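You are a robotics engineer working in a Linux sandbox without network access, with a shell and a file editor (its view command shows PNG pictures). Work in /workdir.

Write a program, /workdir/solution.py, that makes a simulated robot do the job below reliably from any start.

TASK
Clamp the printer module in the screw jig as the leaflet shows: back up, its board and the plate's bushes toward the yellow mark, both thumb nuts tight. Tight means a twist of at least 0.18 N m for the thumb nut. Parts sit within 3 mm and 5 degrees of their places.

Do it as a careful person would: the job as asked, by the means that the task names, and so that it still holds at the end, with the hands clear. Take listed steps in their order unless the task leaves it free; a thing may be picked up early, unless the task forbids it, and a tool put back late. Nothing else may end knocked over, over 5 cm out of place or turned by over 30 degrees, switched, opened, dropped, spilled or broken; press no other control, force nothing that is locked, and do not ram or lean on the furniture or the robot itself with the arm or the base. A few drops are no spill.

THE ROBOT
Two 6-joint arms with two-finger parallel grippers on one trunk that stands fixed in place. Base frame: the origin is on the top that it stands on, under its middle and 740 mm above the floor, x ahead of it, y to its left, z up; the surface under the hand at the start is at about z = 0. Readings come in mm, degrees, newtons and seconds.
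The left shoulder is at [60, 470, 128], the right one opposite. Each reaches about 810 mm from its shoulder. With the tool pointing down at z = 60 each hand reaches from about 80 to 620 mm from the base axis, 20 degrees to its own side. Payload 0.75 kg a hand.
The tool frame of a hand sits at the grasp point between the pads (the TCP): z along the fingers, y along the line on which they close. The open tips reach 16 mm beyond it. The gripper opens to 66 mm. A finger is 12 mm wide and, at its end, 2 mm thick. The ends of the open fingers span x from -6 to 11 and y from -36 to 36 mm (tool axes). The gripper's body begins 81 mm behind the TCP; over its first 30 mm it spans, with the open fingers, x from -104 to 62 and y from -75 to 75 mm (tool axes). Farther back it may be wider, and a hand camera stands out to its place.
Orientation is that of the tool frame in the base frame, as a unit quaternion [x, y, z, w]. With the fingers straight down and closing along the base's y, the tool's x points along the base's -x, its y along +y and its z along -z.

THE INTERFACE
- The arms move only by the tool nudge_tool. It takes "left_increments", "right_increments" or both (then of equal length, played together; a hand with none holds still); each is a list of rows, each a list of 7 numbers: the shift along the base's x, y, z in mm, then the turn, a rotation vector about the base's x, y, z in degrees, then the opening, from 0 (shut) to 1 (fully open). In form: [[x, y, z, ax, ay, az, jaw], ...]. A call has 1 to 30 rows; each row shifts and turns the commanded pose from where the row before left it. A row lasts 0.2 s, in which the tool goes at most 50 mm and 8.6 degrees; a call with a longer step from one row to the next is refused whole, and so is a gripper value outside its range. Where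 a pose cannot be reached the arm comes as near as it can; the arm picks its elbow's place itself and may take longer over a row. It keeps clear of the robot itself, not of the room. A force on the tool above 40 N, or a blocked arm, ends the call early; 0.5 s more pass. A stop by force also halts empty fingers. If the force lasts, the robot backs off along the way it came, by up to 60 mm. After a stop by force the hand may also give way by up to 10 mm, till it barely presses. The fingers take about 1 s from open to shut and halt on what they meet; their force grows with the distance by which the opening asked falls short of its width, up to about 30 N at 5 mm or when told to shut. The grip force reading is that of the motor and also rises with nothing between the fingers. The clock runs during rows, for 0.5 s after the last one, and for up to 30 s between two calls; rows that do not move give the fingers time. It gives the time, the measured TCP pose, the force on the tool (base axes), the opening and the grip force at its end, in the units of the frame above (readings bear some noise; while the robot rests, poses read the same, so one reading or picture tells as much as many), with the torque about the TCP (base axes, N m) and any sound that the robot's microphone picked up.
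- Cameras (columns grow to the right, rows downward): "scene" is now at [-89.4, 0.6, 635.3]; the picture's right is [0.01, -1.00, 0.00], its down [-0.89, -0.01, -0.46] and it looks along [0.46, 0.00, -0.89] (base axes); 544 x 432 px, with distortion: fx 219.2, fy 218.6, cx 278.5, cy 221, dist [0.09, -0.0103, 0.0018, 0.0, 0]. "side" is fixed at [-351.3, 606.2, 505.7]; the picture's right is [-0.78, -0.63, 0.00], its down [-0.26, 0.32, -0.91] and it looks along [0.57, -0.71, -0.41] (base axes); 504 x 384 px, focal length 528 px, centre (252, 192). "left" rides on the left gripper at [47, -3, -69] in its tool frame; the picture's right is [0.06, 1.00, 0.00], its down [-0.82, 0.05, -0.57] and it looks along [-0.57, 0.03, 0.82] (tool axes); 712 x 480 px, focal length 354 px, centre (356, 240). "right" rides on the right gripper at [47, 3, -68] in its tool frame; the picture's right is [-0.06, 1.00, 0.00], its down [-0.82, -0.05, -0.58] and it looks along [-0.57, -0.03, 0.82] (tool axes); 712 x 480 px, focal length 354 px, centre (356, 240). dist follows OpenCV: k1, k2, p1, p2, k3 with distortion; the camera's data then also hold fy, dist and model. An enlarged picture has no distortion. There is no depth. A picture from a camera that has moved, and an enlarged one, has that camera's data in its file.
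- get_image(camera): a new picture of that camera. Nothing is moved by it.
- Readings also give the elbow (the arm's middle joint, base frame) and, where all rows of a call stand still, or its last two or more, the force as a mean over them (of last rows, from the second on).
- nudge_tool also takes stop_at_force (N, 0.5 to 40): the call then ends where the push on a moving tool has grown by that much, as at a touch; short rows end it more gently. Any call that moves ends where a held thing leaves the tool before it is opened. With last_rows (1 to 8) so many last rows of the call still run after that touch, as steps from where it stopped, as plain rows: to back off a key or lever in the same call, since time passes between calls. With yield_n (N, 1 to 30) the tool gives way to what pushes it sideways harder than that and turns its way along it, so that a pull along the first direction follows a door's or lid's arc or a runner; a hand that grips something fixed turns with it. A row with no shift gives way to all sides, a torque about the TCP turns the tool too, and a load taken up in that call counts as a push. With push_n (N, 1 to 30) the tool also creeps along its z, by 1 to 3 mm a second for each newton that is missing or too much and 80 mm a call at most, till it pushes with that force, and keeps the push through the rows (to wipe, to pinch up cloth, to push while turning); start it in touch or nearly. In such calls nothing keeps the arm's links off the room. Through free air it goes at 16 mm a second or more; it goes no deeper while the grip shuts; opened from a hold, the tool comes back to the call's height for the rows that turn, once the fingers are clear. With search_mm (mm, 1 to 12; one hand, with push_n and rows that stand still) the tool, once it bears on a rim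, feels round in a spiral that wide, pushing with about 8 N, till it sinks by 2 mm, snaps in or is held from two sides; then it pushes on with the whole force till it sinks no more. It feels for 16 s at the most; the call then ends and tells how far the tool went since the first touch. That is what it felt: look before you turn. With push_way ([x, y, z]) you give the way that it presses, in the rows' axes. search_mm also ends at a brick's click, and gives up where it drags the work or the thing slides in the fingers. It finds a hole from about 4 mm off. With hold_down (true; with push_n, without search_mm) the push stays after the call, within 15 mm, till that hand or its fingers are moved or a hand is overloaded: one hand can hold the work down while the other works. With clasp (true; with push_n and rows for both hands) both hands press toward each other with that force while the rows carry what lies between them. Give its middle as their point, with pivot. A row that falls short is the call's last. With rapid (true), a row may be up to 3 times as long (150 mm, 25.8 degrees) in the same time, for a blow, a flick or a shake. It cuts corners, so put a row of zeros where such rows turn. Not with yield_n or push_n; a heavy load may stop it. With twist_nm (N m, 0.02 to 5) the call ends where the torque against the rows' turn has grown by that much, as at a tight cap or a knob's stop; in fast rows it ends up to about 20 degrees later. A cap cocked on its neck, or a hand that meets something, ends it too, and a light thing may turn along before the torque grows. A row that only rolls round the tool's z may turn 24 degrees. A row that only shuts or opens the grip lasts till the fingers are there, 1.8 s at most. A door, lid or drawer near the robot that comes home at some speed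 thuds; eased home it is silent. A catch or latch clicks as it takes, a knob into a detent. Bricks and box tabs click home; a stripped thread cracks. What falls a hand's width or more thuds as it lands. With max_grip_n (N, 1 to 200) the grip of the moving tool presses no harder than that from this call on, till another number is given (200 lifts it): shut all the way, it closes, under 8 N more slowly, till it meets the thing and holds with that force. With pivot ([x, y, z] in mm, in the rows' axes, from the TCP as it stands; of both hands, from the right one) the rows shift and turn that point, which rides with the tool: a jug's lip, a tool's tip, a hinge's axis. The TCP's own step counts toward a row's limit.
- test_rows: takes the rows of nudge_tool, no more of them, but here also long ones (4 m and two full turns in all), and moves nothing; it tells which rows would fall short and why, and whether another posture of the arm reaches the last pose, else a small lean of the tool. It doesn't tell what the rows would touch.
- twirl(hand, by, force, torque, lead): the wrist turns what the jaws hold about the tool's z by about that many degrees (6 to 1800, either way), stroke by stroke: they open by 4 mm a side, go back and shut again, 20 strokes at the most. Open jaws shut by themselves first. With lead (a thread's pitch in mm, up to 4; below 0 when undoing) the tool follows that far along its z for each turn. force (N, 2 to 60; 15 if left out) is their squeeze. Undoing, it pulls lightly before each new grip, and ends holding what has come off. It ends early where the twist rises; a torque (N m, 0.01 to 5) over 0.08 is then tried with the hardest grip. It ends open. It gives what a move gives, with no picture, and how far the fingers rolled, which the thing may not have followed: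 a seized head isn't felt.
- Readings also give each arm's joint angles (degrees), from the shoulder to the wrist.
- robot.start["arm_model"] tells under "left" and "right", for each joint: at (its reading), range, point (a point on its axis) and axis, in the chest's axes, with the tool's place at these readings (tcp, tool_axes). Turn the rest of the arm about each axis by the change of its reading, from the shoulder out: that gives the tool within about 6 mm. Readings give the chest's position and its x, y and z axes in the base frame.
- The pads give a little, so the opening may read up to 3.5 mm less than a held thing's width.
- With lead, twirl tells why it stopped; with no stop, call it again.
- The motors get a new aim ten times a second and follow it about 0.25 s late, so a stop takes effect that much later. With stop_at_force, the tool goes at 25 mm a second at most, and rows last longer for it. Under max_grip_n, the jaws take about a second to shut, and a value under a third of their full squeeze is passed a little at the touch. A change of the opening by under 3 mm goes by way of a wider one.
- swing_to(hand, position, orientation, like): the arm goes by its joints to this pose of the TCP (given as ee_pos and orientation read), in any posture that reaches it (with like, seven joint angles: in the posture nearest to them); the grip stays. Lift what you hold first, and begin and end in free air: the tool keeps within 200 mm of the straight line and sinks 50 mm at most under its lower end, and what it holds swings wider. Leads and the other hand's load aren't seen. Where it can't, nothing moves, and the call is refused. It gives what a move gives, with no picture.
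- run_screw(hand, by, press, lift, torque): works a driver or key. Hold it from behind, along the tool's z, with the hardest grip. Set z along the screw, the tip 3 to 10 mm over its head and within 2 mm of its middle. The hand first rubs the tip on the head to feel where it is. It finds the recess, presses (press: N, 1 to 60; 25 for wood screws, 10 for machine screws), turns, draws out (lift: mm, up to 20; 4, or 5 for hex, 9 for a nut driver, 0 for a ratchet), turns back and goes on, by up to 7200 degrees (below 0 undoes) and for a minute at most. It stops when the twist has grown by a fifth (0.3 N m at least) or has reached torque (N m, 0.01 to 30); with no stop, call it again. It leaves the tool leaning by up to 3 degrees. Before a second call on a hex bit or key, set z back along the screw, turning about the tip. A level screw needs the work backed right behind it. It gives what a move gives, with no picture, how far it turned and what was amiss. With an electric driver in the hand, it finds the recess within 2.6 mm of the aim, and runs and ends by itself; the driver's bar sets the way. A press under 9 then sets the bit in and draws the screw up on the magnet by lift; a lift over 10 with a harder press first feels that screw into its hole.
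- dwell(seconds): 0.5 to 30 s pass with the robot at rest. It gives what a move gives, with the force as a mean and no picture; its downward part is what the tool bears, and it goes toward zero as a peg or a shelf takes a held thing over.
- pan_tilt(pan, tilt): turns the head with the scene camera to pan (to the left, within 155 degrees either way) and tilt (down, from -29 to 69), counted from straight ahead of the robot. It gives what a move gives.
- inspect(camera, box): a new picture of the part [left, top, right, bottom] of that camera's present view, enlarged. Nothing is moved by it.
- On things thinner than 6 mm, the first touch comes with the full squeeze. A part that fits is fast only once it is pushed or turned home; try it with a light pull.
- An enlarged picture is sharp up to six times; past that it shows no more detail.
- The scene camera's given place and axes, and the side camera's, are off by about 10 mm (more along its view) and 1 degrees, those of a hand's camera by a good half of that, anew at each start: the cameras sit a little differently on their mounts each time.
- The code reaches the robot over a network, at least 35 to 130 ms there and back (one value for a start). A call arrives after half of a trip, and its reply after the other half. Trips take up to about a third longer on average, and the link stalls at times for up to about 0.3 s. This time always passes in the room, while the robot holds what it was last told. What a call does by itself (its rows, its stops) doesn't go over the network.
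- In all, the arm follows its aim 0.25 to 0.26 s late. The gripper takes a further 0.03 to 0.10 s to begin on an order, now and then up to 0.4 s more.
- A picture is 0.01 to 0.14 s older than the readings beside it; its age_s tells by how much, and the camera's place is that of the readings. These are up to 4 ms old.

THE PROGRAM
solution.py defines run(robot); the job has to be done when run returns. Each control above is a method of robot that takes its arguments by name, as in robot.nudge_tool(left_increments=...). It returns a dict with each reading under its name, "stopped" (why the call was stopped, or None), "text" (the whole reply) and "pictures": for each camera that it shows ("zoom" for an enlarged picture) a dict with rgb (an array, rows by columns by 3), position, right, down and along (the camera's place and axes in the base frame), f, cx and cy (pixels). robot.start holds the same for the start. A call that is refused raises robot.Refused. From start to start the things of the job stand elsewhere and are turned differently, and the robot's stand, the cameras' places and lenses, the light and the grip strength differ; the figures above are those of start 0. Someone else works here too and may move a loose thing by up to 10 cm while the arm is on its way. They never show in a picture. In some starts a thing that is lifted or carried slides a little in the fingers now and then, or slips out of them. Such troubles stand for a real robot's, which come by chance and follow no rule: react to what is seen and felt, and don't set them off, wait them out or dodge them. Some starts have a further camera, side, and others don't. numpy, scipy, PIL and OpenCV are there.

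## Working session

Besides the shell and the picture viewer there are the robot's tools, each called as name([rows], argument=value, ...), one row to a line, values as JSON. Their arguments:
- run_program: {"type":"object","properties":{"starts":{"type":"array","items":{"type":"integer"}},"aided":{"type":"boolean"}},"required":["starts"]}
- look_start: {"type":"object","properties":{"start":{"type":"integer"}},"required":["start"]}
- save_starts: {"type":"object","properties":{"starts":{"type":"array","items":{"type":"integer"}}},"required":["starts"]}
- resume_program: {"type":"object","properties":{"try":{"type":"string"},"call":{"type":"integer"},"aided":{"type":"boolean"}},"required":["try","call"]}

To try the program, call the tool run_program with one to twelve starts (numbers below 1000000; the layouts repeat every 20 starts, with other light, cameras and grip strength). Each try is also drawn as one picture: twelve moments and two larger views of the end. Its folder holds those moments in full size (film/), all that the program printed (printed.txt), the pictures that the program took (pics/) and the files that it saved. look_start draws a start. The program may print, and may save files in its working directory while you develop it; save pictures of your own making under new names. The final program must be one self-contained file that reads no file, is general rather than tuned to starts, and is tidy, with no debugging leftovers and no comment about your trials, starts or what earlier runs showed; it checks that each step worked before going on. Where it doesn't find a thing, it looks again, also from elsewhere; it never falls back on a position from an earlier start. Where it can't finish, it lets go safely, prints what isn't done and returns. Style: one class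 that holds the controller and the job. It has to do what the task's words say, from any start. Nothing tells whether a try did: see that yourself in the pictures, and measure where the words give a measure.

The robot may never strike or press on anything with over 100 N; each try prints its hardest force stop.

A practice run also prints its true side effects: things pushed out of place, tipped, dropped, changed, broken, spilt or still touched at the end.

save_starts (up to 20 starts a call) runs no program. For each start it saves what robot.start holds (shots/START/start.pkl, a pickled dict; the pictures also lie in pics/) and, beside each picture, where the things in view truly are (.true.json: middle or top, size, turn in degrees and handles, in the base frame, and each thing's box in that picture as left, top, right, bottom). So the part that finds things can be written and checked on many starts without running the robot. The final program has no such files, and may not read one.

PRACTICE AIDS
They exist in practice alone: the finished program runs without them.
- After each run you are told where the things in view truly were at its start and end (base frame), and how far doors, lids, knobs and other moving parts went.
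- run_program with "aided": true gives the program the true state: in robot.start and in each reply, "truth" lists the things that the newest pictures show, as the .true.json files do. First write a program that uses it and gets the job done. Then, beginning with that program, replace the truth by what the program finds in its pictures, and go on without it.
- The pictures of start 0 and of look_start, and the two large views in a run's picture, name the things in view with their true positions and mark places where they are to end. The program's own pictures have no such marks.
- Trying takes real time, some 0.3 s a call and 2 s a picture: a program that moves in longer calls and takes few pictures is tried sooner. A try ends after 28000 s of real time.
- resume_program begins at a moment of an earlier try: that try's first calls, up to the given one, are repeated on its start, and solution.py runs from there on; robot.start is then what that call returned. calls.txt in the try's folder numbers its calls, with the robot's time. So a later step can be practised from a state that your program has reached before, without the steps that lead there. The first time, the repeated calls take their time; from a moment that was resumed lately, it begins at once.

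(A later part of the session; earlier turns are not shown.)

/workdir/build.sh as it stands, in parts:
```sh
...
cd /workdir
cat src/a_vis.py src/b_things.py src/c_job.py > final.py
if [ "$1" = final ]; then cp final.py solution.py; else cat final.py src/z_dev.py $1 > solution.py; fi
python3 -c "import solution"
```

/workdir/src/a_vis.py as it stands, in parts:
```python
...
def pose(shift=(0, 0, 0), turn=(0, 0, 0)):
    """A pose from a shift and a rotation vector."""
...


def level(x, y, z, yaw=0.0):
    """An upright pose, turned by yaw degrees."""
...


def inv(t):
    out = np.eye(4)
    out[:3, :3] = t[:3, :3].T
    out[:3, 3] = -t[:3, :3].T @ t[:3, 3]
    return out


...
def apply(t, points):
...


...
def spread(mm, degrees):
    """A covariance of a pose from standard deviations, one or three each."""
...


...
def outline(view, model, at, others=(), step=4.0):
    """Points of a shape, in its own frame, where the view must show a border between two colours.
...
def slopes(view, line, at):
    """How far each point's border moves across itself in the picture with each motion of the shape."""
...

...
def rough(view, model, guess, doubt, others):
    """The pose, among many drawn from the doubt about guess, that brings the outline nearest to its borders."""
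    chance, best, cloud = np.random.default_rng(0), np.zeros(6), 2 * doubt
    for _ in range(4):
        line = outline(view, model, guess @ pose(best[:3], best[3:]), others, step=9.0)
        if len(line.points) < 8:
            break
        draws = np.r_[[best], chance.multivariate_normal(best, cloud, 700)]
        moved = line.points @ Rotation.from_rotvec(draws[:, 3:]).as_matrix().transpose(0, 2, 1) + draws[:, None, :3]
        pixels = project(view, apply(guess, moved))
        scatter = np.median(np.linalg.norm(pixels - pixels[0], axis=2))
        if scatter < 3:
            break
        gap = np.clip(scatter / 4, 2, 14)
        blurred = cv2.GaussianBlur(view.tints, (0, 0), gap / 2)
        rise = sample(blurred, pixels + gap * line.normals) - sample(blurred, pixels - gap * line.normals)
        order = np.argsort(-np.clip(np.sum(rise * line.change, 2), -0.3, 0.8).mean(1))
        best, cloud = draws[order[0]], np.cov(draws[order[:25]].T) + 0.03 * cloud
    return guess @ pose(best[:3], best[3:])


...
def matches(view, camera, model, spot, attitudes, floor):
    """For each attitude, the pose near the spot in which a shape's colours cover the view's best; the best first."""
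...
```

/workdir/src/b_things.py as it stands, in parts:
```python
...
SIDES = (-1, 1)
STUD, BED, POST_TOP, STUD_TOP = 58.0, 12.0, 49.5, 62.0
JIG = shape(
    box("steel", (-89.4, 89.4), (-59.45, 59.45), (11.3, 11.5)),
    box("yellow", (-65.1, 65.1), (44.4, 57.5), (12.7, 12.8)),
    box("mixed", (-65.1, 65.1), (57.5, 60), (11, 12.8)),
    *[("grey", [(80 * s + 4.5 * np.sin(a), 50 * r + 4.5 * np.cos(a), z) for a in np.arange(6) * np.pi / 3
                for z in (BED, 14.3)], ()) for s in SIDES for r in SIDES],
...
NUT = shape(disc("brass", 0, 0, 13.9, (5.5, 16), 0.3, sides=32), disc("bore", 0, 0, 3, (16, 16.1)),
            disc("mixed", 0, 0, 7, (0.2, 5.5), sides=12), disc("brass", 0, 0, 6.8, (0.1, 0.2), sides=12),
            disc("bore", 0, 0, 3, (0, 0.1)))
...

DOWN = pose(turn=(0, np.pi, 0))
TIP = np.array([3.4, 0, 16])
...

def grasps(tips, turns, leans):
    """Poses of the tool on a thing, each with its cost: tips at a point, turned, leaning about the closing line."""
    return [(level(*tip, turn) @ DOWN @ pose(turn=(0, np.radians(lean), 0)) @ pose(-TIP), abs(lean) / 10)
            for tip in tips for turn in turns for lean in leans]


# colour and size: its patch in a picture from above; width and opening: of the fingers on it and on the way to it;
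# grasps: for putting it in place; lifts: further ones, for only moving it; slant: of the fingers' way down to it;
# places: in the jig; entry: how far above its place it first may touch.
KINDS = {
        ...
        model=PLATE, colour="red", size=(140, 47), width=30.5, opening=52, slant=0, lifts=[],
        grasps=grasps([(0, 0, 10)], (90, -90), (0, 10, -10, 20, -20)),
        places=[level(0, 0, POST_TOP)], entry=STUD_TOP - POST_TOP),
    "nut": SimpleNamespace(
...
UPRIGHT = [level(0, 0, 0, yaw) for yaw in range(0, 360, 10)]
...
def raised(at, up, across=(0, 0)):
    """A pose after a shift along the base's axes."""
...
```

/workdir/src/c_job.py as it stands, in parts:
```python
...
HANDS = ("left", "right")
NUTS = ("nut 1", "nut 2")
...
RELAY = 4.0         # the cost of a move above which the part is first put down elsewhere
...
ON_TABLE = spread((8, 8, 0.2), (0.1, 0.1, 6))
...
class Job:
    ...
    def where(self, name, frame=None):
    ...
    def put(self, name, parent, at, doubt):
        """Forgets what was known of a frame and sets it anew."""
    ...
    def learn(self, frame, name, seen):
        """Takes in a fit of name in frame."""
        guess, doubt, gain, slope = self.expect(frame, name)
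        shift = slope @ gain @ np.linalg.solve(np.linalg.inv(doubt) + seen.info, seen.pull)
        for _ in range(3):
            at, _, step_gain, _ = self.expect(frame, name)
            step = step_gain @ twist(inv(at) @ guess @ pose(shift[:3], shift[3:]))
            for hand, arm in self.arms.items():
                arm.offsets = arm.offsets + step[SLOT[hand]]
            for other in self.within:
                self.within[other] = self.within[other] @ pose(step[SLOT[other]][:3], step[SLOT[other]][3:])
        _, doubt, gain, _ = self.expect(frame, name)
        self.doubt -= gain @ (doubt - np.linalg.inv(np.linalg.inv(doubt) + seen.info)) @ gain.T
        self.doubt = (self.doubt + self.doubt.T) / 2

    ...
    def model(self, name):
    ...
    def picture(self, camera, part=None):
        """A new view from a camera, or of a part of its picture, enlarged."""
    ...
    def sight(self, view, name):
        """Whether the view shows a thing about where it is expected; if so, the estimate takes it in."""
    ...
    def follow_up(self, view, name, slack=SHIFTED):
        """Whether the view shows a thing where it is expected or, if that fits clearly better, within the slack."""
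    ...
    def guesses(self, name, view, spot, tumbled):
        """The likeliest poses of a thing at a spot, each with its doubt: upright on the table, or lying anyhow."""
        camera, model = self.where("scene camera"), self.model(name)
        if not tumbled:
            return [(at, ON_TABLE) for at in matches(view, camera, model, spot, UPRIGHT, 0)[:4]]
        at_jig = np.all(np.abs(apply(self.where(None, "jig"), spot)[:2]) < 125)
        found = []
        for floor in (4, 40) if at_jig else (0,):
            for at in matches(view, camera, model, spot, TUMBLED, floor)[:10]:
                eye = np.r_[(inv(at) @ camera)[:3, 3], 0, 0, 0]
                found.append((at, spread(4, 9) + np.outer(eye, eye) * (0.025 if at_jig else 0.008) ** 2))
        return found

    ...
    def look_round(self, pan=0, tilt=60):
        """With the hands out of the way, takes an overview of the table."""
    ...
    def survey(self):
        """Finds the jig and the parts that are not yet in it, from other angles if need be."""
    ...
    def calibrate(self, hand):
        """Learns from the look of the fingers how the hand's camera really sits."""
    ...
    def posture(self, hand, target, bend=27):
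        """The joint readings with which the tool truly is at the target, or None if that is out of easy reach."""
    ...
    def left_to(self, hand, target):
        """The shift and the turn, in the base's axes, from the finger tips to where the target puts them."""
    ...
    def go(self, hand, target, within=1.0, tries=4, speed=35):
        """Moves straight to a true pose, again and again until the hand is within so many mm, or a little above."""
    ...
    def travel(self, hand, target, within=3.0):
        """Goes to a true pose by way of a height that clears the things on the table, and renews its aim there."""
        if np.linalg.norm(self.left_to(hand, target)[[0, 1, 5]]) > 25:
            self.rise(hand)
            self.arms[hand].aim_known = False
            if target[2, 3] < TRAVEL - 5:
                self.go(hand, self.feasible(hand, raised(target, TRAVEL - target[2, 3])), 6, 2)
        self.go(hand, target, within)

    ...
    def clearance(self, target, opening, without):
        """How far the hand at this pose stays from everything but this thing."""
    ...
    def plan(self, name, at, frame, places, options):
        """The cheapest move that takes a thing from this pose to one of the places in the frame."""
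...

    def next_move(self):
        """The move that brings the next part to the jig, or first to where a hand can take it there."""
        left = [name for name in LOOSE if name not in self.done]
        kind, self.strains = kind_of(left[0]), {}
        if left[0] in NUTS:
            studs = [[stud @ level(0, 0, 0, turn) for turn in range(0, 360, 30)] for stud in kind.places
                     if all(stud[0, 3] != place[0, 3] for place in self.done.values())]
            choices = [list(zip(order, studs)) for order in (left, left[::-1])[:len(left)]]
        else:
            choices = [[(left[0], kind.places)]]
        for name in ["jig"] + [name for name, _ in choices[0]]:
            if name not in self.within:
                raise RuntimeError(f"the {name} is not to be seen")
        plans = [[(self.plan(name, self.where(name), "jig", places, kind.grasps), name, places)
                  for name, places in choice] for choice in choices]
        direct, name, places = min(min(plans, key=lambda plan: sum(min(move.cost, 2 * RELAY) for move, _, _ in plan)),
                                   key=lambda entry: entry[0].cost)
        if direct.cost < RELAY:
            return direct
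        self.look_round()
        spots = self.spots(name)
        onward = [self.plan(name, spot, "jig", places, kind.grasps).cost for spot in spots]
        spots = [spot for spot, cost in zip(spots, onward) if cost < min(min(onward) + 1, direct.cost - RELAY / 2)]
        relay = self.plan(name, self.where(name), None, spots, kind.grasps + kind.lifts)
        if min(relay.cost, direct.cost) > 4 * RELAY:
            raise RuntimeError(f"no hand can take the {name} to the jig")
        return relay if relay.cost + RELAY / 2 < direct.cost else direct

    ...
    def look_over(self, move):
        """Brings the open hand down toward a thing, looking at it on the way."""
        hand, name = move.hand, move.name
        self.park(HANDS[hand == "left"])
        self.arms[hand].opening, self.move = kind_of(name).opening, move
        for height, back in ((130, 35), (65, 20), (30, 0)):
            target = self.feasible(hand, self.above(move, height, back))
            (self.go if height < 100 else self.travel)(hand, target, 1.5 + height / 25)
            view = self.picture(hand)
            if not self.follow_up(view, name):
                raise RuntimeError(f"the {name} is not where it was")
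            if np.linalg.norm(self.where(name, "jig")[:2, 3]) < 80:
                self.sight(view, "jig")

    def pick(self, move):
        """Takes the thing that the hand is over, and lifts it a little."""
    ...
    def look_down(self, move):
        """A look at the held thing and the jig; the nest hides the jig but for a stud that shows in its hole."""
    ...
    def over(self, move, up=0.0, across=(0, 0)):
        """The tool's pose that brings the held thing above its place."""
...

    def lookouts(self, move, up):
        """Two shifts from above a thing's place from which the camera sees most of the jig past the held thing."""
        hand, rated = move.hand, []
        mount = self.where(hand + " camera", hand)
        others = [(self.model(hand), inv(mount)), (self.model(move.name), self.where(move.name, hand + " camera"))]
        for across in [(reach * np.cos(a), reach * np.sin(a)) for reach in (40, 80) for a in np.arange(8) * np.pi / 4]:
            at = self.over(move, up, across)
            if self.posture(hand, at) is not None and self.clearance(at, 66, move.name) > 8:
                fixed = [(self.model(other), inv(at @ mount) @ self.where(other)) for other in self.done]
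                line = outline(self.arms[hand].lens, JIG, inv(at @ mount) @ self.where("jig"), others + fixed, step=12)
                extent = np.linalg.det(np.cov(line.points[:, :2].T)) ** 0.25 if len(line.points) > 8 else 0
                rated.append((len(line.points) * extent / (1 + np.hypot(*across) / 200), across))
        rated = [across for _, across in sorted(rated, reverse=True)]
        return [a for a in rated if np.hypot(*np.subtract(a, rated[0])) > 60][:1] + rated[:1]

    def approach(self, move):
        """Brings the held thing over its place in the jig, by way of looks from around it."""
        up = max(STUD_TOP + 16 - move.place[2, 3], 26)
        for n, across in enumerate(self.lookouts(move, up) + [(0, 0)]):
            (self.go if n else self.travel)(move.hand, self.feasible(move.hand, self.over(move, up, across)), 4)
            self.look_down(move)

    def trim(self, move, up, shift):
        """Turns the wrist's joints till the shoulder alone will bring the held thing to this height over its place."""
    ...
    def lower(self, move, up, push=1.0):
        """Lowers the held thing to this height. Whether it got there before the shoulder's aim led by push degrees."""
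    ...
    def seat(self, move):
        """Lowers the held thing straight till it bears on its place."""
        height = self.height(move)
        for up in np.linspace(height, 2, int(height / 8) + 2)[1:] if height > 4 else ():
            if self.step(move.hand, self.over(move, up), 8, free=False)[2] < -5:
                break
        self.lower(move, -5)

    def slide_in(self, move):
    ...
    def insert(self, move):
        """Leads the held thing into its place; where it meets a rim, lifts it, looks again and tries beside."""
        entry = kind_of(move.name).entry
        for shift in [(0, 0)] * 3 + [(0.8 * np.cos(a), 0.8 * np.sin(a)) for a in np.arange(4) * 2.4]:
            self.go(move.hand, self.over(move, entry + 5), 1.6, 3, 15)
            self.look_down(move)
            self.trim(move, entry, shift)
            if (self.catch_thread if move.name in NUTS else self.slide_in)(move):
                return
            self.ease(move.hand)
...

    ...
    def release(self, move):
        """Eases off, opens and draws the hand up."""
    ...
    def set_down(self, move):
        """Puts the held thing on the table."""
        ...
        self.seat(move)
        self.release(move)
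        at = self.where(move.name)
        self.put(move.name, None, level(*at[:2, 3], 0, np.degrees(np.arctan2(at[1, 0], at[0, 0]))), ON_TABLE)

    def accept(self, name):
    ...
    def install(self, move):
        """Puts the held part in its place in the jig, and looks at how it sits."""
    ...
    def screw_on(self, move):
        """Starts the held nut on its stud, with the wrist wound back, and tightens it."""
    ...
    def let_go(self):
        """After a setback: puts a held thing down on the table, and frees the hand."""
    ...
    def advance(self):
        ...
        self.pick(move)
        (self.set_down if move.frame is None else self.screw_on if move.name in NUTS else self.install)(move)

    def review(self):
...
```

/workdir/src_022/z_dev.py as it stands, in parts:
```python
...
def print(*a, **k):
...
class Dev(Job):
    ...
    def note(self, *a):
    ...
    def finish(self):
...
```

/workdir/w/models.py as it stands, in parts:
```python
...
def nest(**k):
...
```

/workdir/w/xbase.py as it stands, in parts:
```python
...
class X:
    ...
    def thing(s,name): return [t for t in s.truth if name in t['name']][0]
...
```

```bash
cd /workdir && cat > w/ed.py <<'E'
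def sub(path, a, b, n=1):
    s=open(path).read(); assert s.count(a)==n, (a, s.count(a)); open(path,'w').write(s.replace(a,b))
A,B,C,Z='src/a_vis.py','src/b_things.py','src/c_job.py','src/z_dev.py'
E
python3 - <<'E'
import sys; sys.path.insert(0,'w')
from ed import *
sub(A,'''np.zeros(6), 2 * doubt
    for _ in range(4):''','''np.zeros(6), 3 * doubt
    for _ in range(7):''')
sub(A,'''        order = np.argsort(-np.clip(np.sum(rise * line.change, 2), -0.3, 0.8).mean(1))
''','''        far = np.sum(draws @ np.linalg.inv(doubt) * draws, 1)
        order = np.argsort(0.004 * far - np.clip(np.sum(rise * line.change, 2), -0.3, 0.8).mean(1))
''')
sub(A,'''def inv(t):''','''def pitched(degrees):
    """A pose that is turned about y."""
    return pose(turn=(0, np.radians(degrees), 0))


def inv(t):''')
sub(B,'DOWN = pose(turn=(0, np.pi, 0))','DOWN = pitched(180)')
sub(B,'DOWN @ pose(turn=(0, np.radians(lean), 0)) @ pose(-TIP), abs(lean) / 10)','DOWN @ pitched(lean) @ pose(-TIP), cost + abs(lean) / 10)')
sub(B,'def grasps(tips, turns, leans):','def grasps(tips, turns, leans, cost=0.0):')
sub(B,'''        grasps=grasps([(0, 0, 10)], (90, -90), (0, 10, -10, 20, -20)),
''','''        grasps=[grasp for turn, cost in ((90, 0), (-90, 1.5))
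                for grasp in grasps([(0, 0, 10)], [turn], (0, 10, -10, 20, -20), cost)],
''')
sub(B,'''def grasps(tips''','''def vagueness(view, at, others):
    """How vaguely, in mm, a view would place the studs of a jig that is at this pose behind other shapes."""
    slope = slopes(view, outline(view, JIG, at, others, step=12), at) / 3
    doubt = np.linalg.inv(slope.T @ slope + np.linalg.inv(spread((5, 5, 3), (0.7, 0.7, 2))))
    return np.sqrt(doubt[0, 0] + doubt[1, 1] + doubt[5, 5] * STUD ** 2)


def grasps(tips''')
sub(B,'''

# colour and size: its patch''','''

def tippers(tilt):
    """Grasps across the knob of a nut that is pitched by so many degrees, upright or leaning the same way."""
    return [(pose((0, 0, 10.7)) @ pitched(lean - tilt) @ DOWN @ level(0, 0, depth, turn) @ pose(-TIP), cost)
            for lean in (0, 20, 37, 44) for depth, shallow in ((5, 0), (1.5, 0.5))
            for turn, cost in ((0, shallow), (180, shallow + 1))]


# colour and size: its patch''')
sub(C,'''            return [(at, ON_TABLE) for at in matches(view, camera, model, spot, UPRIGHT, 0)[:4]]
''','''            attitudes = [np.eye(4), DOWN] if name in NUTS else UPRIGHT
            return [(at, ON_TABLE) for at in matches(view, camera, model, spot, attitudes, 0)[:4]]
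''')
sub(C,'each with its doubt: upright on the table, or lying anyhow.','each with its doubt: flat on the table, or lying anyhow.')
sub(C,'[[0, 1, 5]]) > 25','[[0, 1, 3, 4, 5]]) > 25')
sub(C,'''    def next_move(self):''','''    def righting(self, name):
        """The move that puts a toppled nut down anew, tipped back as far as a hand can lean, or else in more room."""
        at, spots, moves = self.where(name), self.spots(name), []
        tilt = np.degrees(np.arccos(np.clip(at[2, 2], -1, 1)))
        for spin in [level(0, 0, 0, turn) for turn in range(0, 360, 15)]:
            x_rise, y_rise = (at @ spin)[2, :2]
            for after, delay in ((max(0, tilt - 82), 0), (tilt, 2 * RELAY)) * (abs(y_rise) < 0.14 and x_rise < 0.1):
                rest = pitched(after) @ inv(spin)
                rest = raised(rest, -apply(rest, NUT.corners)[:, 2].min())
                options = [(spin @ grasp, cost + delay) for grasp, cost in tippers(tilt)]
                moves.append(self.plan(name, at, None, [spot @ rest for spot in spots], options))
        move = min(moves, key=lambda move: move.cost)
        if move.cost > 6 * RELAY:
            raise RuntimeError(f"no hand can turn the {name} upright")
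        return move

    def next_move(self):''')
sub(C,'''        self.look_round()
        spots = self.spots(name)
''','''        self.look_round()
        if name in NUTS and self.where(name)[2, 2] < 0.6:
            return self.righting(name)
        spots = self.spots(name)
''')
sub(C,'''            view = self.picture(hand)
            if not self.follow_up(view, name):
                raise RuntimeError(f"the {name} is not where it was")
            if np.linalg.norm(self.where(name, "jig")[:2, 3]) < 80:
                self.sight(view, "jig")
''','''            view = self.picture(hand)
            if np.linalg.norm(self.where(name, "jig")[:2, 3]) < 80:
                self.sight(view, "jig")
            if not self.follow_up(view, name):
                raise RuntimeError(f"the {name} is not where it was")
''')
s=open(C).read()
i,j=s.index('    def lookouts('),s.index('    def approach(')
s=s[:i]+'''    def lookouts(self, move, up):
        """Two shifts from above a thing's place from which the camera best sees the jig past the held thing."""
        hand, camera, rated = move.hand, move.hand + " camera", []
        others = ([(self.model(other), self.where(other, camera), False) for other in (hand, move.name)]
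                  + [(self.model(other), self.where(other, "jig"), True) for other in self.done])
        for across in [(reach * np.cos(a), reach * np.sin(a)) for reach in (40, 80) for a in np.arange(8) * np.pi / 4]:
            at = self.over(move, up, across)
            if self.posture(hand, at) is not None and self.clearance(at, 66, move.name) > 8:
                jig = inv(at @ self.where(camera, hand)) @ self.where("jig")
                vague = max(vagueness(self.arms[hand].lens, jig @ level(5 * s, 5 * s, 0), others) for s in SIDES)
                rated.append((vague, across))
        last = [across for _, across in sorted(rated, key=lambda entry: entry[0] + np.hypot(*entry[1]) / 130)][:1]
        return [across for _, across in sorted(rated) if np.hypot(*np.subtract(across, last[0])) > 60][:1] + last

'''+s[j:]
open(C,'w').write(s)
sub(C,'''        """Lowers the held thing straight till it bears on its place."""''','''        """Lowers the held thing straight till it bears on its place; the module would skid if pressed into the nest."""''')
sub(C,'''        self.lower(move, -5)
''','''        self.lower(move, 0.5 if move.frame and move.name == "module" else -5)
''')
sub(C,'''            self.go(move.hand, self.over(move, entry + 5), 1.6, 3, 15)
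            self.look_down(move)
            self.trim(move, entry, shift)
''','''            for _ in range(3):
                self.go(move.hand, self.over(move, entry + 5), 1.6, 3, 15)
                self.look_down(move)
                if np.linalg.norm(self.left_to(move.hand, self.over(move))[[0, 1, 3, 4]]) < 2.5:
                    break
            self.trim(move, entry, shift)
''')
sub(C,'''        self.release(move)
        at = self.where(move.name)
        self.put(move.name, None, level(*at[:2, 3], 0, np.degrees(np.arctan2(at[1, 0], at[0, 0]))), ON_TABLE)
''','''        self.release(move)
''')
sub(C,'''        (self.set_down if move.frame is None else self.screw_on if move.name in NUTS else self.install)(move)
''','''        if move.frame is None:
            self.set_down(move)
            self.survey()
        elif move.name in NUTS:
            self.screw_on(move)
        else:
            self.install(move)
''')
E
cat > src/x5.py <<'E'


def run(robot):
    """dev: turns a nut upside down, then lets the job's own planner right it"""
    job = Dev(robot)
    try:
        job.survey()
        for h in HANDS:
            job.calibrate(h)
        for n in range(2):
            name = max(NUTS, key=lambda k: (round(-job.where(k)[2, 2], 1), -np.linalg.norm(job.where(k)[:2, 3] - (250, 0))))
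            at, spots, moves = job.where(name), job.spots(name), []
            tilt = np.degrees(np.arccos(np.clip(at[2, 2], -1, 1)))
            job.strains = {}
            for spin in [level(0, 0, 0, t) for t in range(0, 360, 15)]:
                x, y = (at @ spin)[2, :2]
                if abs(y) < 0.14 and x < 0.1:
                    rest = pitched(tilt + 82) @ inv(spin)
                    rest = raised(rest, -apply(rest, NUT.corners)[:, 2].min())
                    opts = [(spin @ pose((0, 0, 10.7)) @ pitched(-lean - tilt) @ DOWN @ level(0, 0, d, t) @ pose(-TIP), (t == 0) + (d < 2) / 2) for lean in (37, 44) for d in (5, 1.5) for t in (0, 180)]
                    moves.append(job.plan(name, at, None, [s @ rest for s in spots], opts))
            m = min(moves, key=lambda m: m.cost)
            job.note("TOPPLE", name, tilt, m.cost, m.hand)
            job.look_over(m); job.pick(m); job.set_down(m); job.survey()
        job.note("TOPPLED")
        for n in range(6):
            name = min(NUTS, key=lambda k: job.where(k)[2, 2])
            if job.where(name)[2, 2] > 0.6:
                break
            try:
                job.strains = {}
                t = time.time()
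                m = job.righting(name)
                job.note("RIGHT", name, m.cost, m.hand, m.place[:3, 3], m.place[2, 2], "%.0fs" % (time.time() - t))
                job.look_over(m); job.pick(m); job.set_down(m)
            except RuntimeError as e:
                job.note("TROUBLE", e)
                job.let_go()
            job.survey()
        print("end", n, [job.where(k)[2, 2] for k in NUTS])
    except Exception:
        print(traceback.format_exc())
    job.finish()
E
./build.sh src/x5.py && python3 -c "
import solution as S, numpy as np
np.set_printoptions(precision=2,suppress=True)
for g,c in S.tippers(180)[8:12]: print(c,(S.pitched(180)@g)[:3,0],(S.pitched(180)@g)[:3,2], S.apply(S.pitched(180)@g,(47,0,-69)))
"
```

```text
0 [-0.8  0.   0.6] [-0.6  0.  -0.8] [13.32  0.   79.43]
1 [ 0.8  0.  -0.6] [-0.6  0.  -0.8] [82.97  0.   26.95]
0.5 [-0.8  0.   0.6] [-0.6  0.  -0.8] [15.43  0.   82.23]
1.5 [ 0.8  0.  -0.6] [-0.6  0.  -0.8] [85.07  0.   29.75]
```

run_program(starts=[157,100,103,105,119,114], aided=true)

```text
start 157: the program ran to its end; ended at 55 s after 31 calls; force stops 1, the hardest at 40 N; side effects: none; picture: runs/023_start157/film.png
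truly, at the start (base frame, mm): module nest middle [205.0, 250.0, 11.0], turned -18.0 degrees; bare printer module middle [431.0, 126.0, 16.0], turned 54.0 degrees; guide plate middle [483.0, -328.0, 11.0], turned -104.0 degrees; thumb nut middle [141.0, -125.0, 8.0], turned 167.0 degrees; thumb nut middle [163.0, 33.0, 8.0], turned 12.0 degrees; screw jig leaflet middle [616.0, -8.0, 133.0], turned -94.0 degrees; top case middle [315.0, 450.0, 16.0], turned -88.0 degrees; pink display cloth middle [594.0, 388.0, 20.0]
truly, at the end (base frame, mm): module nest middle [205.0, 250.0, 11.0], turned -18.0 degrees; bare printer module middle [431.0, 126.0, 16.0], turned 54.0 degrees; guide plate middle [483.0, -328.0, 11.0], turned -104.0 degrees; thumb nut middle [141.0, -125.0, 8.0], turned 167.0 degrees; thumb nut middle [163.0, 33.0, 8.0], turned 12.0 degrees; solder reel middle [515.0, -460.0, 15.0], turned 130.0 degrees; solder reel middle [545.0, -550.0, 15.0], turned 90.0 degrees; solder reel middle [625.0, -490.0, 15.0], turned 170.0 degrees; screw jig leaflet middle [616.0, -8.0, 133.0], turned -94.0 degrees; top case middle [315.0, 450.0, 16.0], turned -88.0 degrees
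Traceback (most recent call last):
  File "solution.py", line 1613, in run
    job.look_over(m); job.pick(m); job.set_down(m); job.survey()
                      ~~~~~~~~^^^
  File "solution.py", line 1110, in pick
    left = self.step(hand, target, 8, free=False)
  File "solution.py", line 1513, in step
    left = super().step(hand, target, speed, free)
  File "solution.py", line 898, in step
    self.follow(hand, path, free)
    ~~~~~~~~~~~^^^^^^^^^^^^^^^^^^
  File "solution.py", line 875, in follow
    self.drive(hand, aims + aims[-1:])
    ~~~~~~~~~~^^^^^^^^^^^^^^^^^^^^^^^^
  File "solution.py", line 863, in drive
    raise RuntimeError(f"the {hand} arm was stopped")
RuntimeError: the left arm was stopped

troubles []

start 100: the program ran to its end; ended at 153 s after 75 calls; force stops 0; side effects: none; picture: runs/023_start100/film.png
truly, at the start (base frame, mm): module nest middle [175.0, 164.0, 11.0], turned -137.0 degrees; bare printer module middle [300.0, 241.0, 16.0], turned 87.0 degrees; guide plate middle [329.0, -197.0, 11.0], turned -39.0 degrees; thumb nut middle [115.0, -110.0, 8.0], turned 167.0 degrees; thumb nut middle [367.0, -42.0, 8.0], turned 12.0 degrees; screw jig leaflet middle [531.0, 17.0, 133.0], turned -91.0 degrees; solder reel middle [465.0, -410.0, 15.0], turned 130.0 degrees; pink display cloth middle [544.0, 438.0, 20.0]; top case middle [265.0, 500.0, 16.0], turned -88.0 degrees
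truly, at the end (base frame, mm): module nest middle [175.0, 164.0, 11.0], turned -137.0 degrees; bare printer module middle [300.0, 241.0, 16.0], turned 87.0 degrees; guide plate middle [329.0, -197.0, 11.0], turned -39.0 degrees; thumb nut middle [115.0, -110.0, 8.0], turned 167.0 degrees; thumb nut middle [121.0, -30.0, 8.0], turned 45.0 degrees; top case middle [265.0, 500.0, 16.0], turned -88.0 degrees; pink display cloth middle [544.0, 438.0, 20.0]; printer cover middle [415.0, 610.0, 18.0], turned -86.0 degrees; display middle [315.0, 625.0, 5.0], turned -93.0 degrees; keypad middle [220.0, 625.0, 7.0], turned -85.0 degrees; screw jig leaflet middle [531.0, 17.0, 133.0], turned -91.0 degrees; bottom case middle [295.0, 760.0, 25.0], turned -90.0 degrees
Traceback (most recent call last):
  File "solution.py", line 1613, in run
    job.look_over(m); job.pick(m); job.set_down(m); job.survey()
                      ~~~~~~~~^^^
  File "solution.py", line 1107, in pick
    self.go(hand, self.above(move, 25), 1.4, 3, 15)
    ~~~~~~~^^^^^^^^^^^^^^^^^^^^^^^^^^^^^^^^^^^^^^^^
  File "solution.py", line 916, in go
    raise RuntimeError(f"the {hand} hand does not get where it has to go")
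RuntimeError: the right hand does not get where it has to go

troubles []

start 103: the program ran to its end; ended at 93 s after 43 calls; force stops 0; side effects: none; picture: runs/023_start103/film.png
truly, at the start (base frame, mm): module nest middle [124.0, 164.0, 11.0], turned 31.0 degrees; bare printer module middle [308.0, 234.0, 16.0], turned 98.0 degrees; guide plate middle [371.0, -293.0, 11.0], turned -91.0 degrees; thumb nut middle [367.0, -37.0, 8.0], turned 35.0 degrees; thumb nut middle [302.0, -234.0, 8.0], turned -59.0 degrees; screw jig leaflet middle [547.0, 16.0, 133.0], turned -94.0 degrees; solder reel middle [465.0, -410.0, 15.0], turned 130.0 degrees
truly, at the end (base frame, mm): module nest middle [124.0, 164.0, 11.0], turned 31.0 degrees; bare printer module middle [308.0, 234.0, 16.0], turned 98.0 degrees; guide plate middle [371.0, -293.0, 11.0], turned -91.0 degrees; thumb nut middle [138.0, 35.0, 8.0], turned -156.0 degrees; thumb nut middle [302.0, -234.0, 8.0], turned -59.0 degrees; solder reel middle [465.0, -410.0, 15.0], turned 130.0 degrees; solder reel middle [495.0, -500.0, 15.0], turned 90.0 degrees; solder reel middle [575.0, -440.0, 15.0], turned 170.0 degrees; screw jig leaflet middle [547.0, 16.0, 133.0], turned -94.0 degrees
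Traceback (most recent call last):
  File "solution.py", line 1613, in run
    job.look_over(m); job.pick(m); job.set_down(m); job.survey()
                                   ~~~~~~~~~~~~^^^
  File "solution.py", line 1303, in set_down
    self.travel(move.hand, self.feasible(move.hand, self.over(move, 25)))
    ~~~~~~~~~~~^^^^^^^^^^^^^^^^^^^^^^^^^^^^^^^^^^^^^^^^^^^^^^^^^^^^^^^^^^
  File "solution.py", line 932, in travel
    self.go(hand, target, within)
    ~~~~~~~^^^^^^^^^^^^^^^^^^^^^^
  File "solution.py", line 913, in go
    self.step(hand, target, speed)
    ~~~~~~~~~^^^^^^^^^^^^^^^^^^^^^
  File "solution.py", line 1513, in step
    left = super().step(hand, target, speed, free)
  File "solution.py", line 898, in step
    self.follow(hand, path, free)
    ~~~~~~~~~~~^^^^^^^^^^^^^^^^^^
  File "solution.py", line 875, in follow
    self.drive(hand, aims + aims[-1:])
    ~~~~~~~~~~^^^^^^^^^^^^^^^^^^^^^^^^
  File "solution.py", line 863, in drive
    raise RuntimeError(f"the {hand} arm was stopped")
RuntimeError: the left arm was stopped

troubles []

start 105: the program ran to its end; ended at 211 s after 109 calls; force stops 0; side effects: none; picture: runs/023_start105/film.png
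truly, at the start (base frame, mm): module nest middle [224.0, 147.0, 11.0], turned 37.0 degrees; bare printer module middle [437.0, 139.0, 16.0], turned 76.0 degrees; guide plate middle [419.0, -169.0, 11.0], turned 114.0 degrees; thumb nut middle [444.0, 44.0, 8.0], turned -86.0 degrees; thumb nut middle [322.0, -151.0, 8.0], turned -79.0 degrees; screw jig leaflet middle [617.0, 38.0, 133.0], turned -92.0 degrees; solder reel middle [515.0, -410.0, 15.0], turned 130.0 degrees; top case middle [315.0, 500.0, 16.0], turned -88.0 degrees
truly, at the end (base frame, mm): module nest middle [224.0, 147.0, 11.0], turned 37.0 degrees; bare printer module middle [437.0, 139.0, 16.0], turned 76.0 degrees; guide plate middle [419.0, -169.0, 11.0], turned 114.0 degrees; thumb nut middle [444.0, 44.0, 8.0], turned -86.0 degrees; thumb nut middle [137.0, -48.0, 8.0], turned 133.0 degrees; top case middle [315.0, 500.0, 16.0], turned -88.0 degrees; solder reel middle [515.0, -410.0, 15.0], turned 130.0 degrees; solder reel middle [545.0, -500.0, 15.0], turned 90.0 degrees; pink display cloth middle [594.0, 438.0, 20.0]; display middle [365.0, 625.0, 5.0], turned -93.0 degrees; printer cover middle [465.0, 610.0, 18.0], turned -86.0 degrees; keypad middle [270.0, 625.0, 7.0], turned -85.0 degrees; solder reel middle [625.0, -440.0, 15.0], turned 170.0 degrees; bottom case middle [345.0, 760.0, 25.0], turned -90.0 degrees
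Traceback (most recent call last):
  File "solution.py", line 1622, in run
    m = job.righting(name)
  File "solution.py", line 1043, in righting
    for after, delay in ((max(0, tilt - 82), 0), (tilt, 2 * RELAY)) * (abs(y_rise) < 0.14 and x_rise < 0.1):
                        ~~~~~~~~~~~~~~~~~~~~~~~~~~~~~~~~~~~~~~~~~~~~^~~~~~~~~~~~~~~~~~~~~~~~~~~~~~~~~~~~~~~
TypeError: can't multiply sequence by non-int of type 'numpy.bool'

troubles []

start 119: the program ran to its end; ended at 159 s after 78 calls; force stops 0; side effects: jig nut1 is still touched; picture: runs/023_start119/film.png
truly, at the start (base frame, mm): module nest middle [94.0, 181.0, 11.0], turned 125.0 degrees; bare printer module middle [243.0, 102.0, 16.0], turned 108.0 degrees; guide plate middle [275.0, -447.0, 11.0], turned 82.0 degrees; thumb nut middle [250.0, -248.0, 8.0], turned -54.0 degrees; thumb nut middle [316.0, -22.0, 8.0], turned 148.0 degrees; printer cover middle [365.0, 510.0, 18.0], turned -86.0 degrees; solder reel middle [415.0, -510.0, 15.0], turned 130.0 degrees; terminal leaflet middle [538.0, 660.0, 133.0], turned -90.0 degrees; pink display cloth middle [494.0, 338.0, 20.0]; display middle [265.0, 525.0, 5.0], turned -93.0 degrees; top case middle [215.0, 400.0, 16.0], turned -88.0 degrees; solder reel middle [525.0, -540.0, 15.0], turned 170.0 degrees; solder reel middle [445.0, -600.0, 15.0], turned 90.0 degrees; keypad middle [170.0, 525.0, 7.0], turned -85.0 degrees; bottom case middle [245.0, 660.0, 25.0], turned -90.0 degrees; screw jig leaflet middle [504.0, -60.0, 133.0], turned -92.0 degrees
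truly, at the end (base frame, mm): module nest middle [94.0, 181.0, 11.0], turned 125.0 degrees; bare printer module middle [243.0, 102.0, 16.0], turned 108.0 degrees; guide plate middle [275.0, -447.0, 11.0], turned 82.0 degrees; thumb nut middle [250.0, -248.0, 8.0], turned -54.0 degrees; thumb nut middle [144.0, 9.0, 38.0], turned -72.0 degrees; top case middle [215.0, 400.0, 16.0], turned -88.0 degrees; printer cover middle [365.0, 510.0, 18.0], turned -86.0 degrees; pink display cloth middle [494.0, 338.0, 20.0]; display middle [265.0, 525.0, 5.0], turned -93.0 degrees; keypad middle [170.0, 525.0, 7.0], turned -85.0 degrees; screw jig leaflet middle [504.0, -60.0, 133.0], turned -92.0 degrees; bottom case middle [245.0, 660.0, 25.0], turned -90.0 degrees; terminal leaflet middle [538.0, 660.0, 133.0], turned -90.0 degrees
Traceback (most recent call last):
  File "solution.py", line 1613, in run
    job.look_over(m); job.pick(m); job.set_down(m); job.survey()
                      ~~~~~~~~^^^
  File "solution.py", line 1120, in pick
    self.check_hold(move, self.picture(hand))
    ~~~~~~~~~~~~~~~^^^^^^^^^^^^^^^^^^^^^^^^^^
  File "solution.py", line 1133, in check_hold
    raise RuntimeError(f"the {move.name} is not in the hand as it should be")
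RuntimeError: the nut 2 is not in the hand as it should be

troubles []

start 114: the program ran to its end; ended at 61 s after 32 calls; force stops 1, the hardest at 40 N; side effects: none; picture: runs/023_start114/film.png
truly, at the start (base frame, mm): module nest middle [257.0, 183.0, 11.0], turned -76.0 degrees; bare printer module middle [413.0, 117.0, 16.0], turned 69.0 degrees; guide plate middle [169.0, -314.0, 11.0], turned 13.0 degrees; thumb nut middle [395.0, -295.0, 8.0], turned -55.0 degrees; thumb nut middle [341.0, -226.0, 8.0], turned 165.0 degrees; solder reel middle [515.0, -510.0, 15.0], turned 130.0 degrees; screw jig leaflet middle [615.0, -57.0, 133.0], turned -89.0 degrees; solder reel middle [545.0, -600.0, 15.0], turned 90.0 degrees; solder reel middle [625.0, -540.0, 15.0], turned 170.0 degrees; top case middle [315.0, 400.0, 16.0], turned -88.0 degrees
truly, at the end (base frame, mm): module nest middle [257.0, 183.0, 11.0], turned -76.0 degrees; bare printer module middle [413.0, 117.0, 16.0], turned 69.0 degrees; guide plate middle [169.0, -314.0, 11.0], turned 13.0 degrees; thumb nut middle [395.0, -295.0, 8.0], turned -55.0 degrees; thumb nut middle [341.0, -226.0, 8.0], turned 165.0 degrees; top case middle [315.0, 400.0, 16.0], turned -88.0 degrees; display middle [365.0, 525.0, 5.0], turned -93.0 degrees; keypad middle [270.0, 525.0, 7.0], turned -85.0 degrees; printer cover middle [465.0, 510.0, 18.0], turned -86.0 degrees; screw jig leaflet middle [615.0, -57.0, 133.0], turned -89.0 degrees; pink display cloth middle [594.0, 338.0, 20.0]; solder reel middle [515.0, -510.0, 15.0], turned 130.0 degrees; bottom case middle [345.0, 660.0, 25.0], turned -90.0 degrees; terminal leaflet middle [638.0, 660.0, 133.0], turned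 -90.0 degrees; solder reel middle [625.0, -540.0, 15.0], turned 170.0 degrees
Traceback (most recent call last):
  File "solution.py", line 1613, in run
    job.look_over(m); job.pick(m); job.set_down(m); job.survey()
                      ~~~~~~~~^^^
  File "solution.py", line 1107, in pick
    self.go(hand, self.above(move, 25), 1.4, 3, 15)
    ~~~~~~~^^^^^^^^^^^^^^^^^^^^^^^^^^^^^^^^^^^^^^^^
  File "solution.py", line 913, in go
    self.step(hand, target, speed)
    ~~~~~~~~~^^^^^^^^^^^^^^^^^^^^^
  File "solution.py", line 1513, in step
    left = super().step(hand, target, speed, free)
  File "solution.py", line 898, in step
    self.follow(hand, path, free)
    ~~~~~~~~~~~^^^^^^^^^^^^^^^^^^
  File "solution.py", line 875, in follow
    self.drive(hand, aims + aims[-1:])
    ~~~~~~~~~~^^^^^^^^^^^^^^^^^^^^^^^^
  File "solution.py", line 863, in drive
    raise RuntimeError(f"the {hand} arm was stopped")
RuntimeError: the right arm was stopped

troubles []
```

```bash
cd /workdir && ls -d runs/023* && for s in 157 114 100 103; do echo == $s; grep -v "FIND\|see+\|offsets" runs/023_start$s/notes.txt | cut -c1-185 | tail -14; done
```

```text
runs/023_start100
runs/023_start103
runs/023_start105
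runs/023_start114
runs/023_start119
runs/023_start157
== 157
[18|24] grip right 20 -> 19.9 0.0
[19|24]   see right r sup 0.84 n 216 sur 2.87 [ 5.93  6.79  2.54 -0.29  0.4  -0.81] 
[20|27] grip right 66 -> 66.0 0.0
[21|27]   see right r sup 0.99 n 262 sur 0.45 [ 0.13 -0.04 -0.16 -0.14  0.11 -0.13] 
[21|27] TOPPLE nut 2 0.0 0.4 left
[23|46]     step l 385.4 left [-0.73  0.38  1.52 -0.01  0.18  0.13] lag [ 0.09 -0.4  -0.54  0.39  0.23  0.27] F [-9.3, 14.0, -1.9]
[24|46]   see nut 2 l sup 0.93 n 49 sur 1.06 [22.61  6.95  3.56  0.33 -1.07  2.17] 
[25|48]     step l 55.7 left [-0.64 -0.24  1.59 -0.07  0.37 -0.08] lag [ 0.09 -2.69 -0.07  0.15  0.06 -0.13] F [10.5, -16.3, -2.0]
[26|48]   see nut 2 l sup 0.9 n 63 sur 0.66 [-0.01 -1.37 -0.52  0.6   0.45  0.61] 
[27|50]     step l 40.0 left [-0.05  0.46  1.6  -0.16  0.11 -0.13] lag [ 0.06 -0.45  0.18  0.32 -0.03 -0.31] F [1.4, -1.4, 4.7]
[28|50]   see nut 2 l sup 0.81 n 82 sur 0.76 [ 0.79 -0.62 -0.27 -0.12  0.21  0.69] 
[29|52]     step l 3.6 left [-1.61  1.45  0.37  0.41  0.36  0.14] lag [ 0.08 -2.82  0.51  0.5   0.06  0.02] F [12.1, -17.6, -4.1]
[30|53]     step l 2.2 left [-1.21  0.23 -0.9   0.7  -0.05  0.36] lag [ 0.21 -2.62  0.25  0.35  0.32  0.95] F [10.9, -17.1, -4.3]
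[31|55] STOPPED stopped in row 7 (left hand): the force on the tool passed its limit at 40 N (the readings are from after the stop); the commanded pose is now the measured one
== 114
[19|25]   see right r sup 0.99 n 324 sur 2.11 [  5.61   0.35 -11.85  -0.35  -0.12  -0.41] 
[20|27] grip right 66 -> 65.9 0.1
[21|27]   see right r sup 0.86 n 267 sur 0.14 [ 0.03 -0.   -0.03 -0.05 -0.02  0.05] 
[21|27] TOPPLE nut 1 0.0 0.41 right
[23|51]     step r 239.5 left [ 0.15 -0.12  1.46  0.06  0.05 -0.05] lag [ 0.08 -0.16 -1.1  -0.14  0.51 -0.27] F [-12.0, -17.1, -4.3]
[24|51]   see nut 1 r sup 0.94 n 54 sur 0.77 [ -8.34 -13.42  -0.78  -2.13   1.83  -0.25] 
[25|53]     step r 73.8 left [ 0.82 -0.11  0.44  0.27 -0.5   0.25] lag [-0.07 -0.53  0.54 -0.09 -0.21 -0.16] F [1.1, 1.6, 3.5]
[26|53]   see nut 1 r sup 0.98 n 75 sur 1.01 [ 0.27 -2.26  0.38  1.03  0.09 -1.48] 
[27|55]     step r 40.0 left [ -1.33  -5.24 -18.21  -2.01   0.42  -0.88] lag [-0.3  -0.5   1.02 -0.05 -1.03  1.52] F [10.0, 14.2, 13.5]
[28|56]     step r 19.0 left [ -1.57  -4.03 -17.52  -1.94   0.34  -0.86] lag [-0.27  1.89  0.91 -0.3  -1.04  1.72] F [4.6, 8.3, 24.5]
[29|57]     step r 18.0 left [ -1.41  -3.   -16.93  -1.87  -0.05  -1.14] lag [-0.22  2.04  0.83 -0.31 -1.13  2.3 ] F [5.3, 8.8, 27.8]
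[30|58]     step r 17.2 left [ -1.53  -2.49 -16.44  -1.81  -0.19  -1.27] lag [-0.22  2.13  0.87 -0.27 -1.24  2.62] F [6.0, 8.0, 31.1]
[31|58]   see nut 1 r sup 0.84 n 83 sur 0.83 [0.86 0.13 0.39 0.02 0.14 0.01] 
[32|60] STOPPED stopped in row 5 (right hand): the force on the tool passed its limit at 40 N (the readings are from after the stop); the commanded pose is now the measured one
== 100
[54|101]     step r 440.9 left [-0.15  0.42 -2.34  0.14  0.1   0.04] lag [-0.19 -0.27 -0.43 -0.15 -0.25  0.12] F [-8.8, -3.2, -6.6]
[62|102] TOPPLE nut 2 180.0 1.41 right
[64|141]     step r 414.5 left [-0.02 -1.1   1.77  0.09  0.12  0.27] lag [ 0.1  -0.52 -0.59  0.22  0.24 -0.16] F [-7.5, -20.4, -4.8]
[65|141]   see nut 2 r sup 1.0 n 49 sur 0.34 [-0.58 -1.5   2.36  0.47 -0.15 -0.12] 
[66|143]     step r 67.1 left [-1.55  0.74  1.18  0.25  0.26 -0.11] lag [ 0.18 -0.54  0.23  0.15 -0.32  0.08] F [2.0, 3.7, 3.3]
[67|143]   see nut 2 r sup 0.99 n 66 sur 0.32 [ 0.59 -0.14 -0.05 -0.06 -0.08 -0.25] 
[68|145]     step r 39.3 left [-1.94 -2.16 -7.38 -0.63  1.02  0.79] lag [ 0.17  0.59  0.19  0.2   0.02 -1.  ] F [3.3, 9.3, 15.3]
[69|146]     step r 7.9 left [-1.94 -2.08 -7.38 -0.76  0.96  0.69] lag [ 0.22  0.79  0.12  0.46  0.48 -0.95] F [2.0, 3.8, 15.2]
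[70|147]     step r 7.9 left [-2.23 -1.81 -7.94 -0.6   0.75  0.63] lag [ 0.33  0.76 -0.45  0.42  0.14 -1.07] F [-5.1, -17.7, 9.0]
[71|148]     step r 8.4 left [-1.92 -1.63 -7.74 -0.6   0.75  0.63] lag [ 0.25  0.96  0.25  0.45 -0.1  -1.2 ] F [-2.6, -12.8, 12.7]
[72|148]   see nut 2 r sup 0.97 n 77 sur 0.21 [ 0.01  0.03 -0.27 -0.   -0.11 -0.25] 
[73|150]     step r 12.7 left [ -4.6   -3.33 -10.39  -1.     0.82   0.93] lag [ 0.53  1.11  0.88  0.5  -0.31 -1.43] F [1.9, -1.5, 17.1]
[74|152]     step r 11.8 left [ -4.6   -3.5  -10.27  -1.1    0.94   1.1 ] lag [ 0.63  1.39  0.79  0.57 -0.11 -1.66] F [2.5, -1.5, 18.5]
[75|153]     step r 11.8 left [ -4.8   -3.16 -10.28  -1.15   0.79   0.87] lag [ 0.77  1.48  0.98  0.36  0.15 -1.52] F [6.6, 7.9, 20.4]
== 103
[27|56]   see nut 1 l sup 0.9 n 67 sur 1.37 [ 0.26 -2.72  0.97  0.85 -0.49 -0.07] 
[28|58]     step l 38.0 left [ 0.6  -0.46  2.58 -0.08 -0.18 -0.28] lag [-0.18 -0.6   0.25 -0.45 -0.43 -0.06] F [-0.3, 0.9, 3.5]
[29|58]   see nut 1 l sup 0.82 n 93 sur 0.82 [ 0.34 -0.73  1.04  0.35  0.18 -0.07] 
[30|60]     step l 4.0 left [ 0.23  0.99 -0.27  0.47  0.2   0.04] lag [-0.25 -0.24 -1.18 -0.21  0.07 -0.7 ] F [-6.4, 18.8, 1.3]
[31|62]     step l 25.5 left [-0.11  0.13  1.34 -0.14 -0.15  0.62] lag [-0.15 -0.28 -0.2  -0.35  0.13  0.07] F [-0.8, -4.2, 6.4]
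[33|64] grip left 0 -> 26.8 26.3
[34|66]     step l 25.0 left [ 1.32  0.09  3.75 -0.09 -0.4   0.12] lag [-0.04 -3.01 -1.13 -0.15  0.36 -0.34] F [0.6, -0.8, -7.4]
[35|66]   see nut 1 l sup 0.66 n 98 sur 0.87 [-0.8  -1.    1.14  0.02  0.11 -0.09] 
[36|68]     step l 20.0 left [-0.1   0.77  2.05  0.11 -0.    0.08] lag [-0.05 -3.08 -1.05  0.05  0.52 -0.5 ] F [0.0, -0.2, -7.5]
[37|70]     step l 56.9 left [ 0.73  0.04  1.59 -0.02 -0.04  0.25] lag [-0.1  -2.77 -1.68  0.03  0.79 -0.51] F [-0.3, -0.1, -6.9]
[39|76]     step l 246.3 left [-0.33 -0.84  4.88 -0.39  0.35  0.14] lag [ 0.12 -2.28 -0.01 -2.05 -0.06  2.39] F [4.6, -12.2, -2.7]
[40|83]     step l 57.9 left [  2.48   3.7  -10.69   0.46   4.02  -4.24] lag [  -4.73    1.12   -0.88  129.31  -20.74 -132.89] F [0.3, 9.4, 1.6]
[42|90]     step l 11.6 left [ 6.2  -0.49  0.35 -1.7   3.61 -3.62] lag [ -4.63   0.36   0.38 -48.27  -5.21  44.63] F [1.0, -4.9, 1.7]
[43|93] STOPPED stopped in row 8 (left hand): the held thing left the tool; the commanded pose is now the measured one
```

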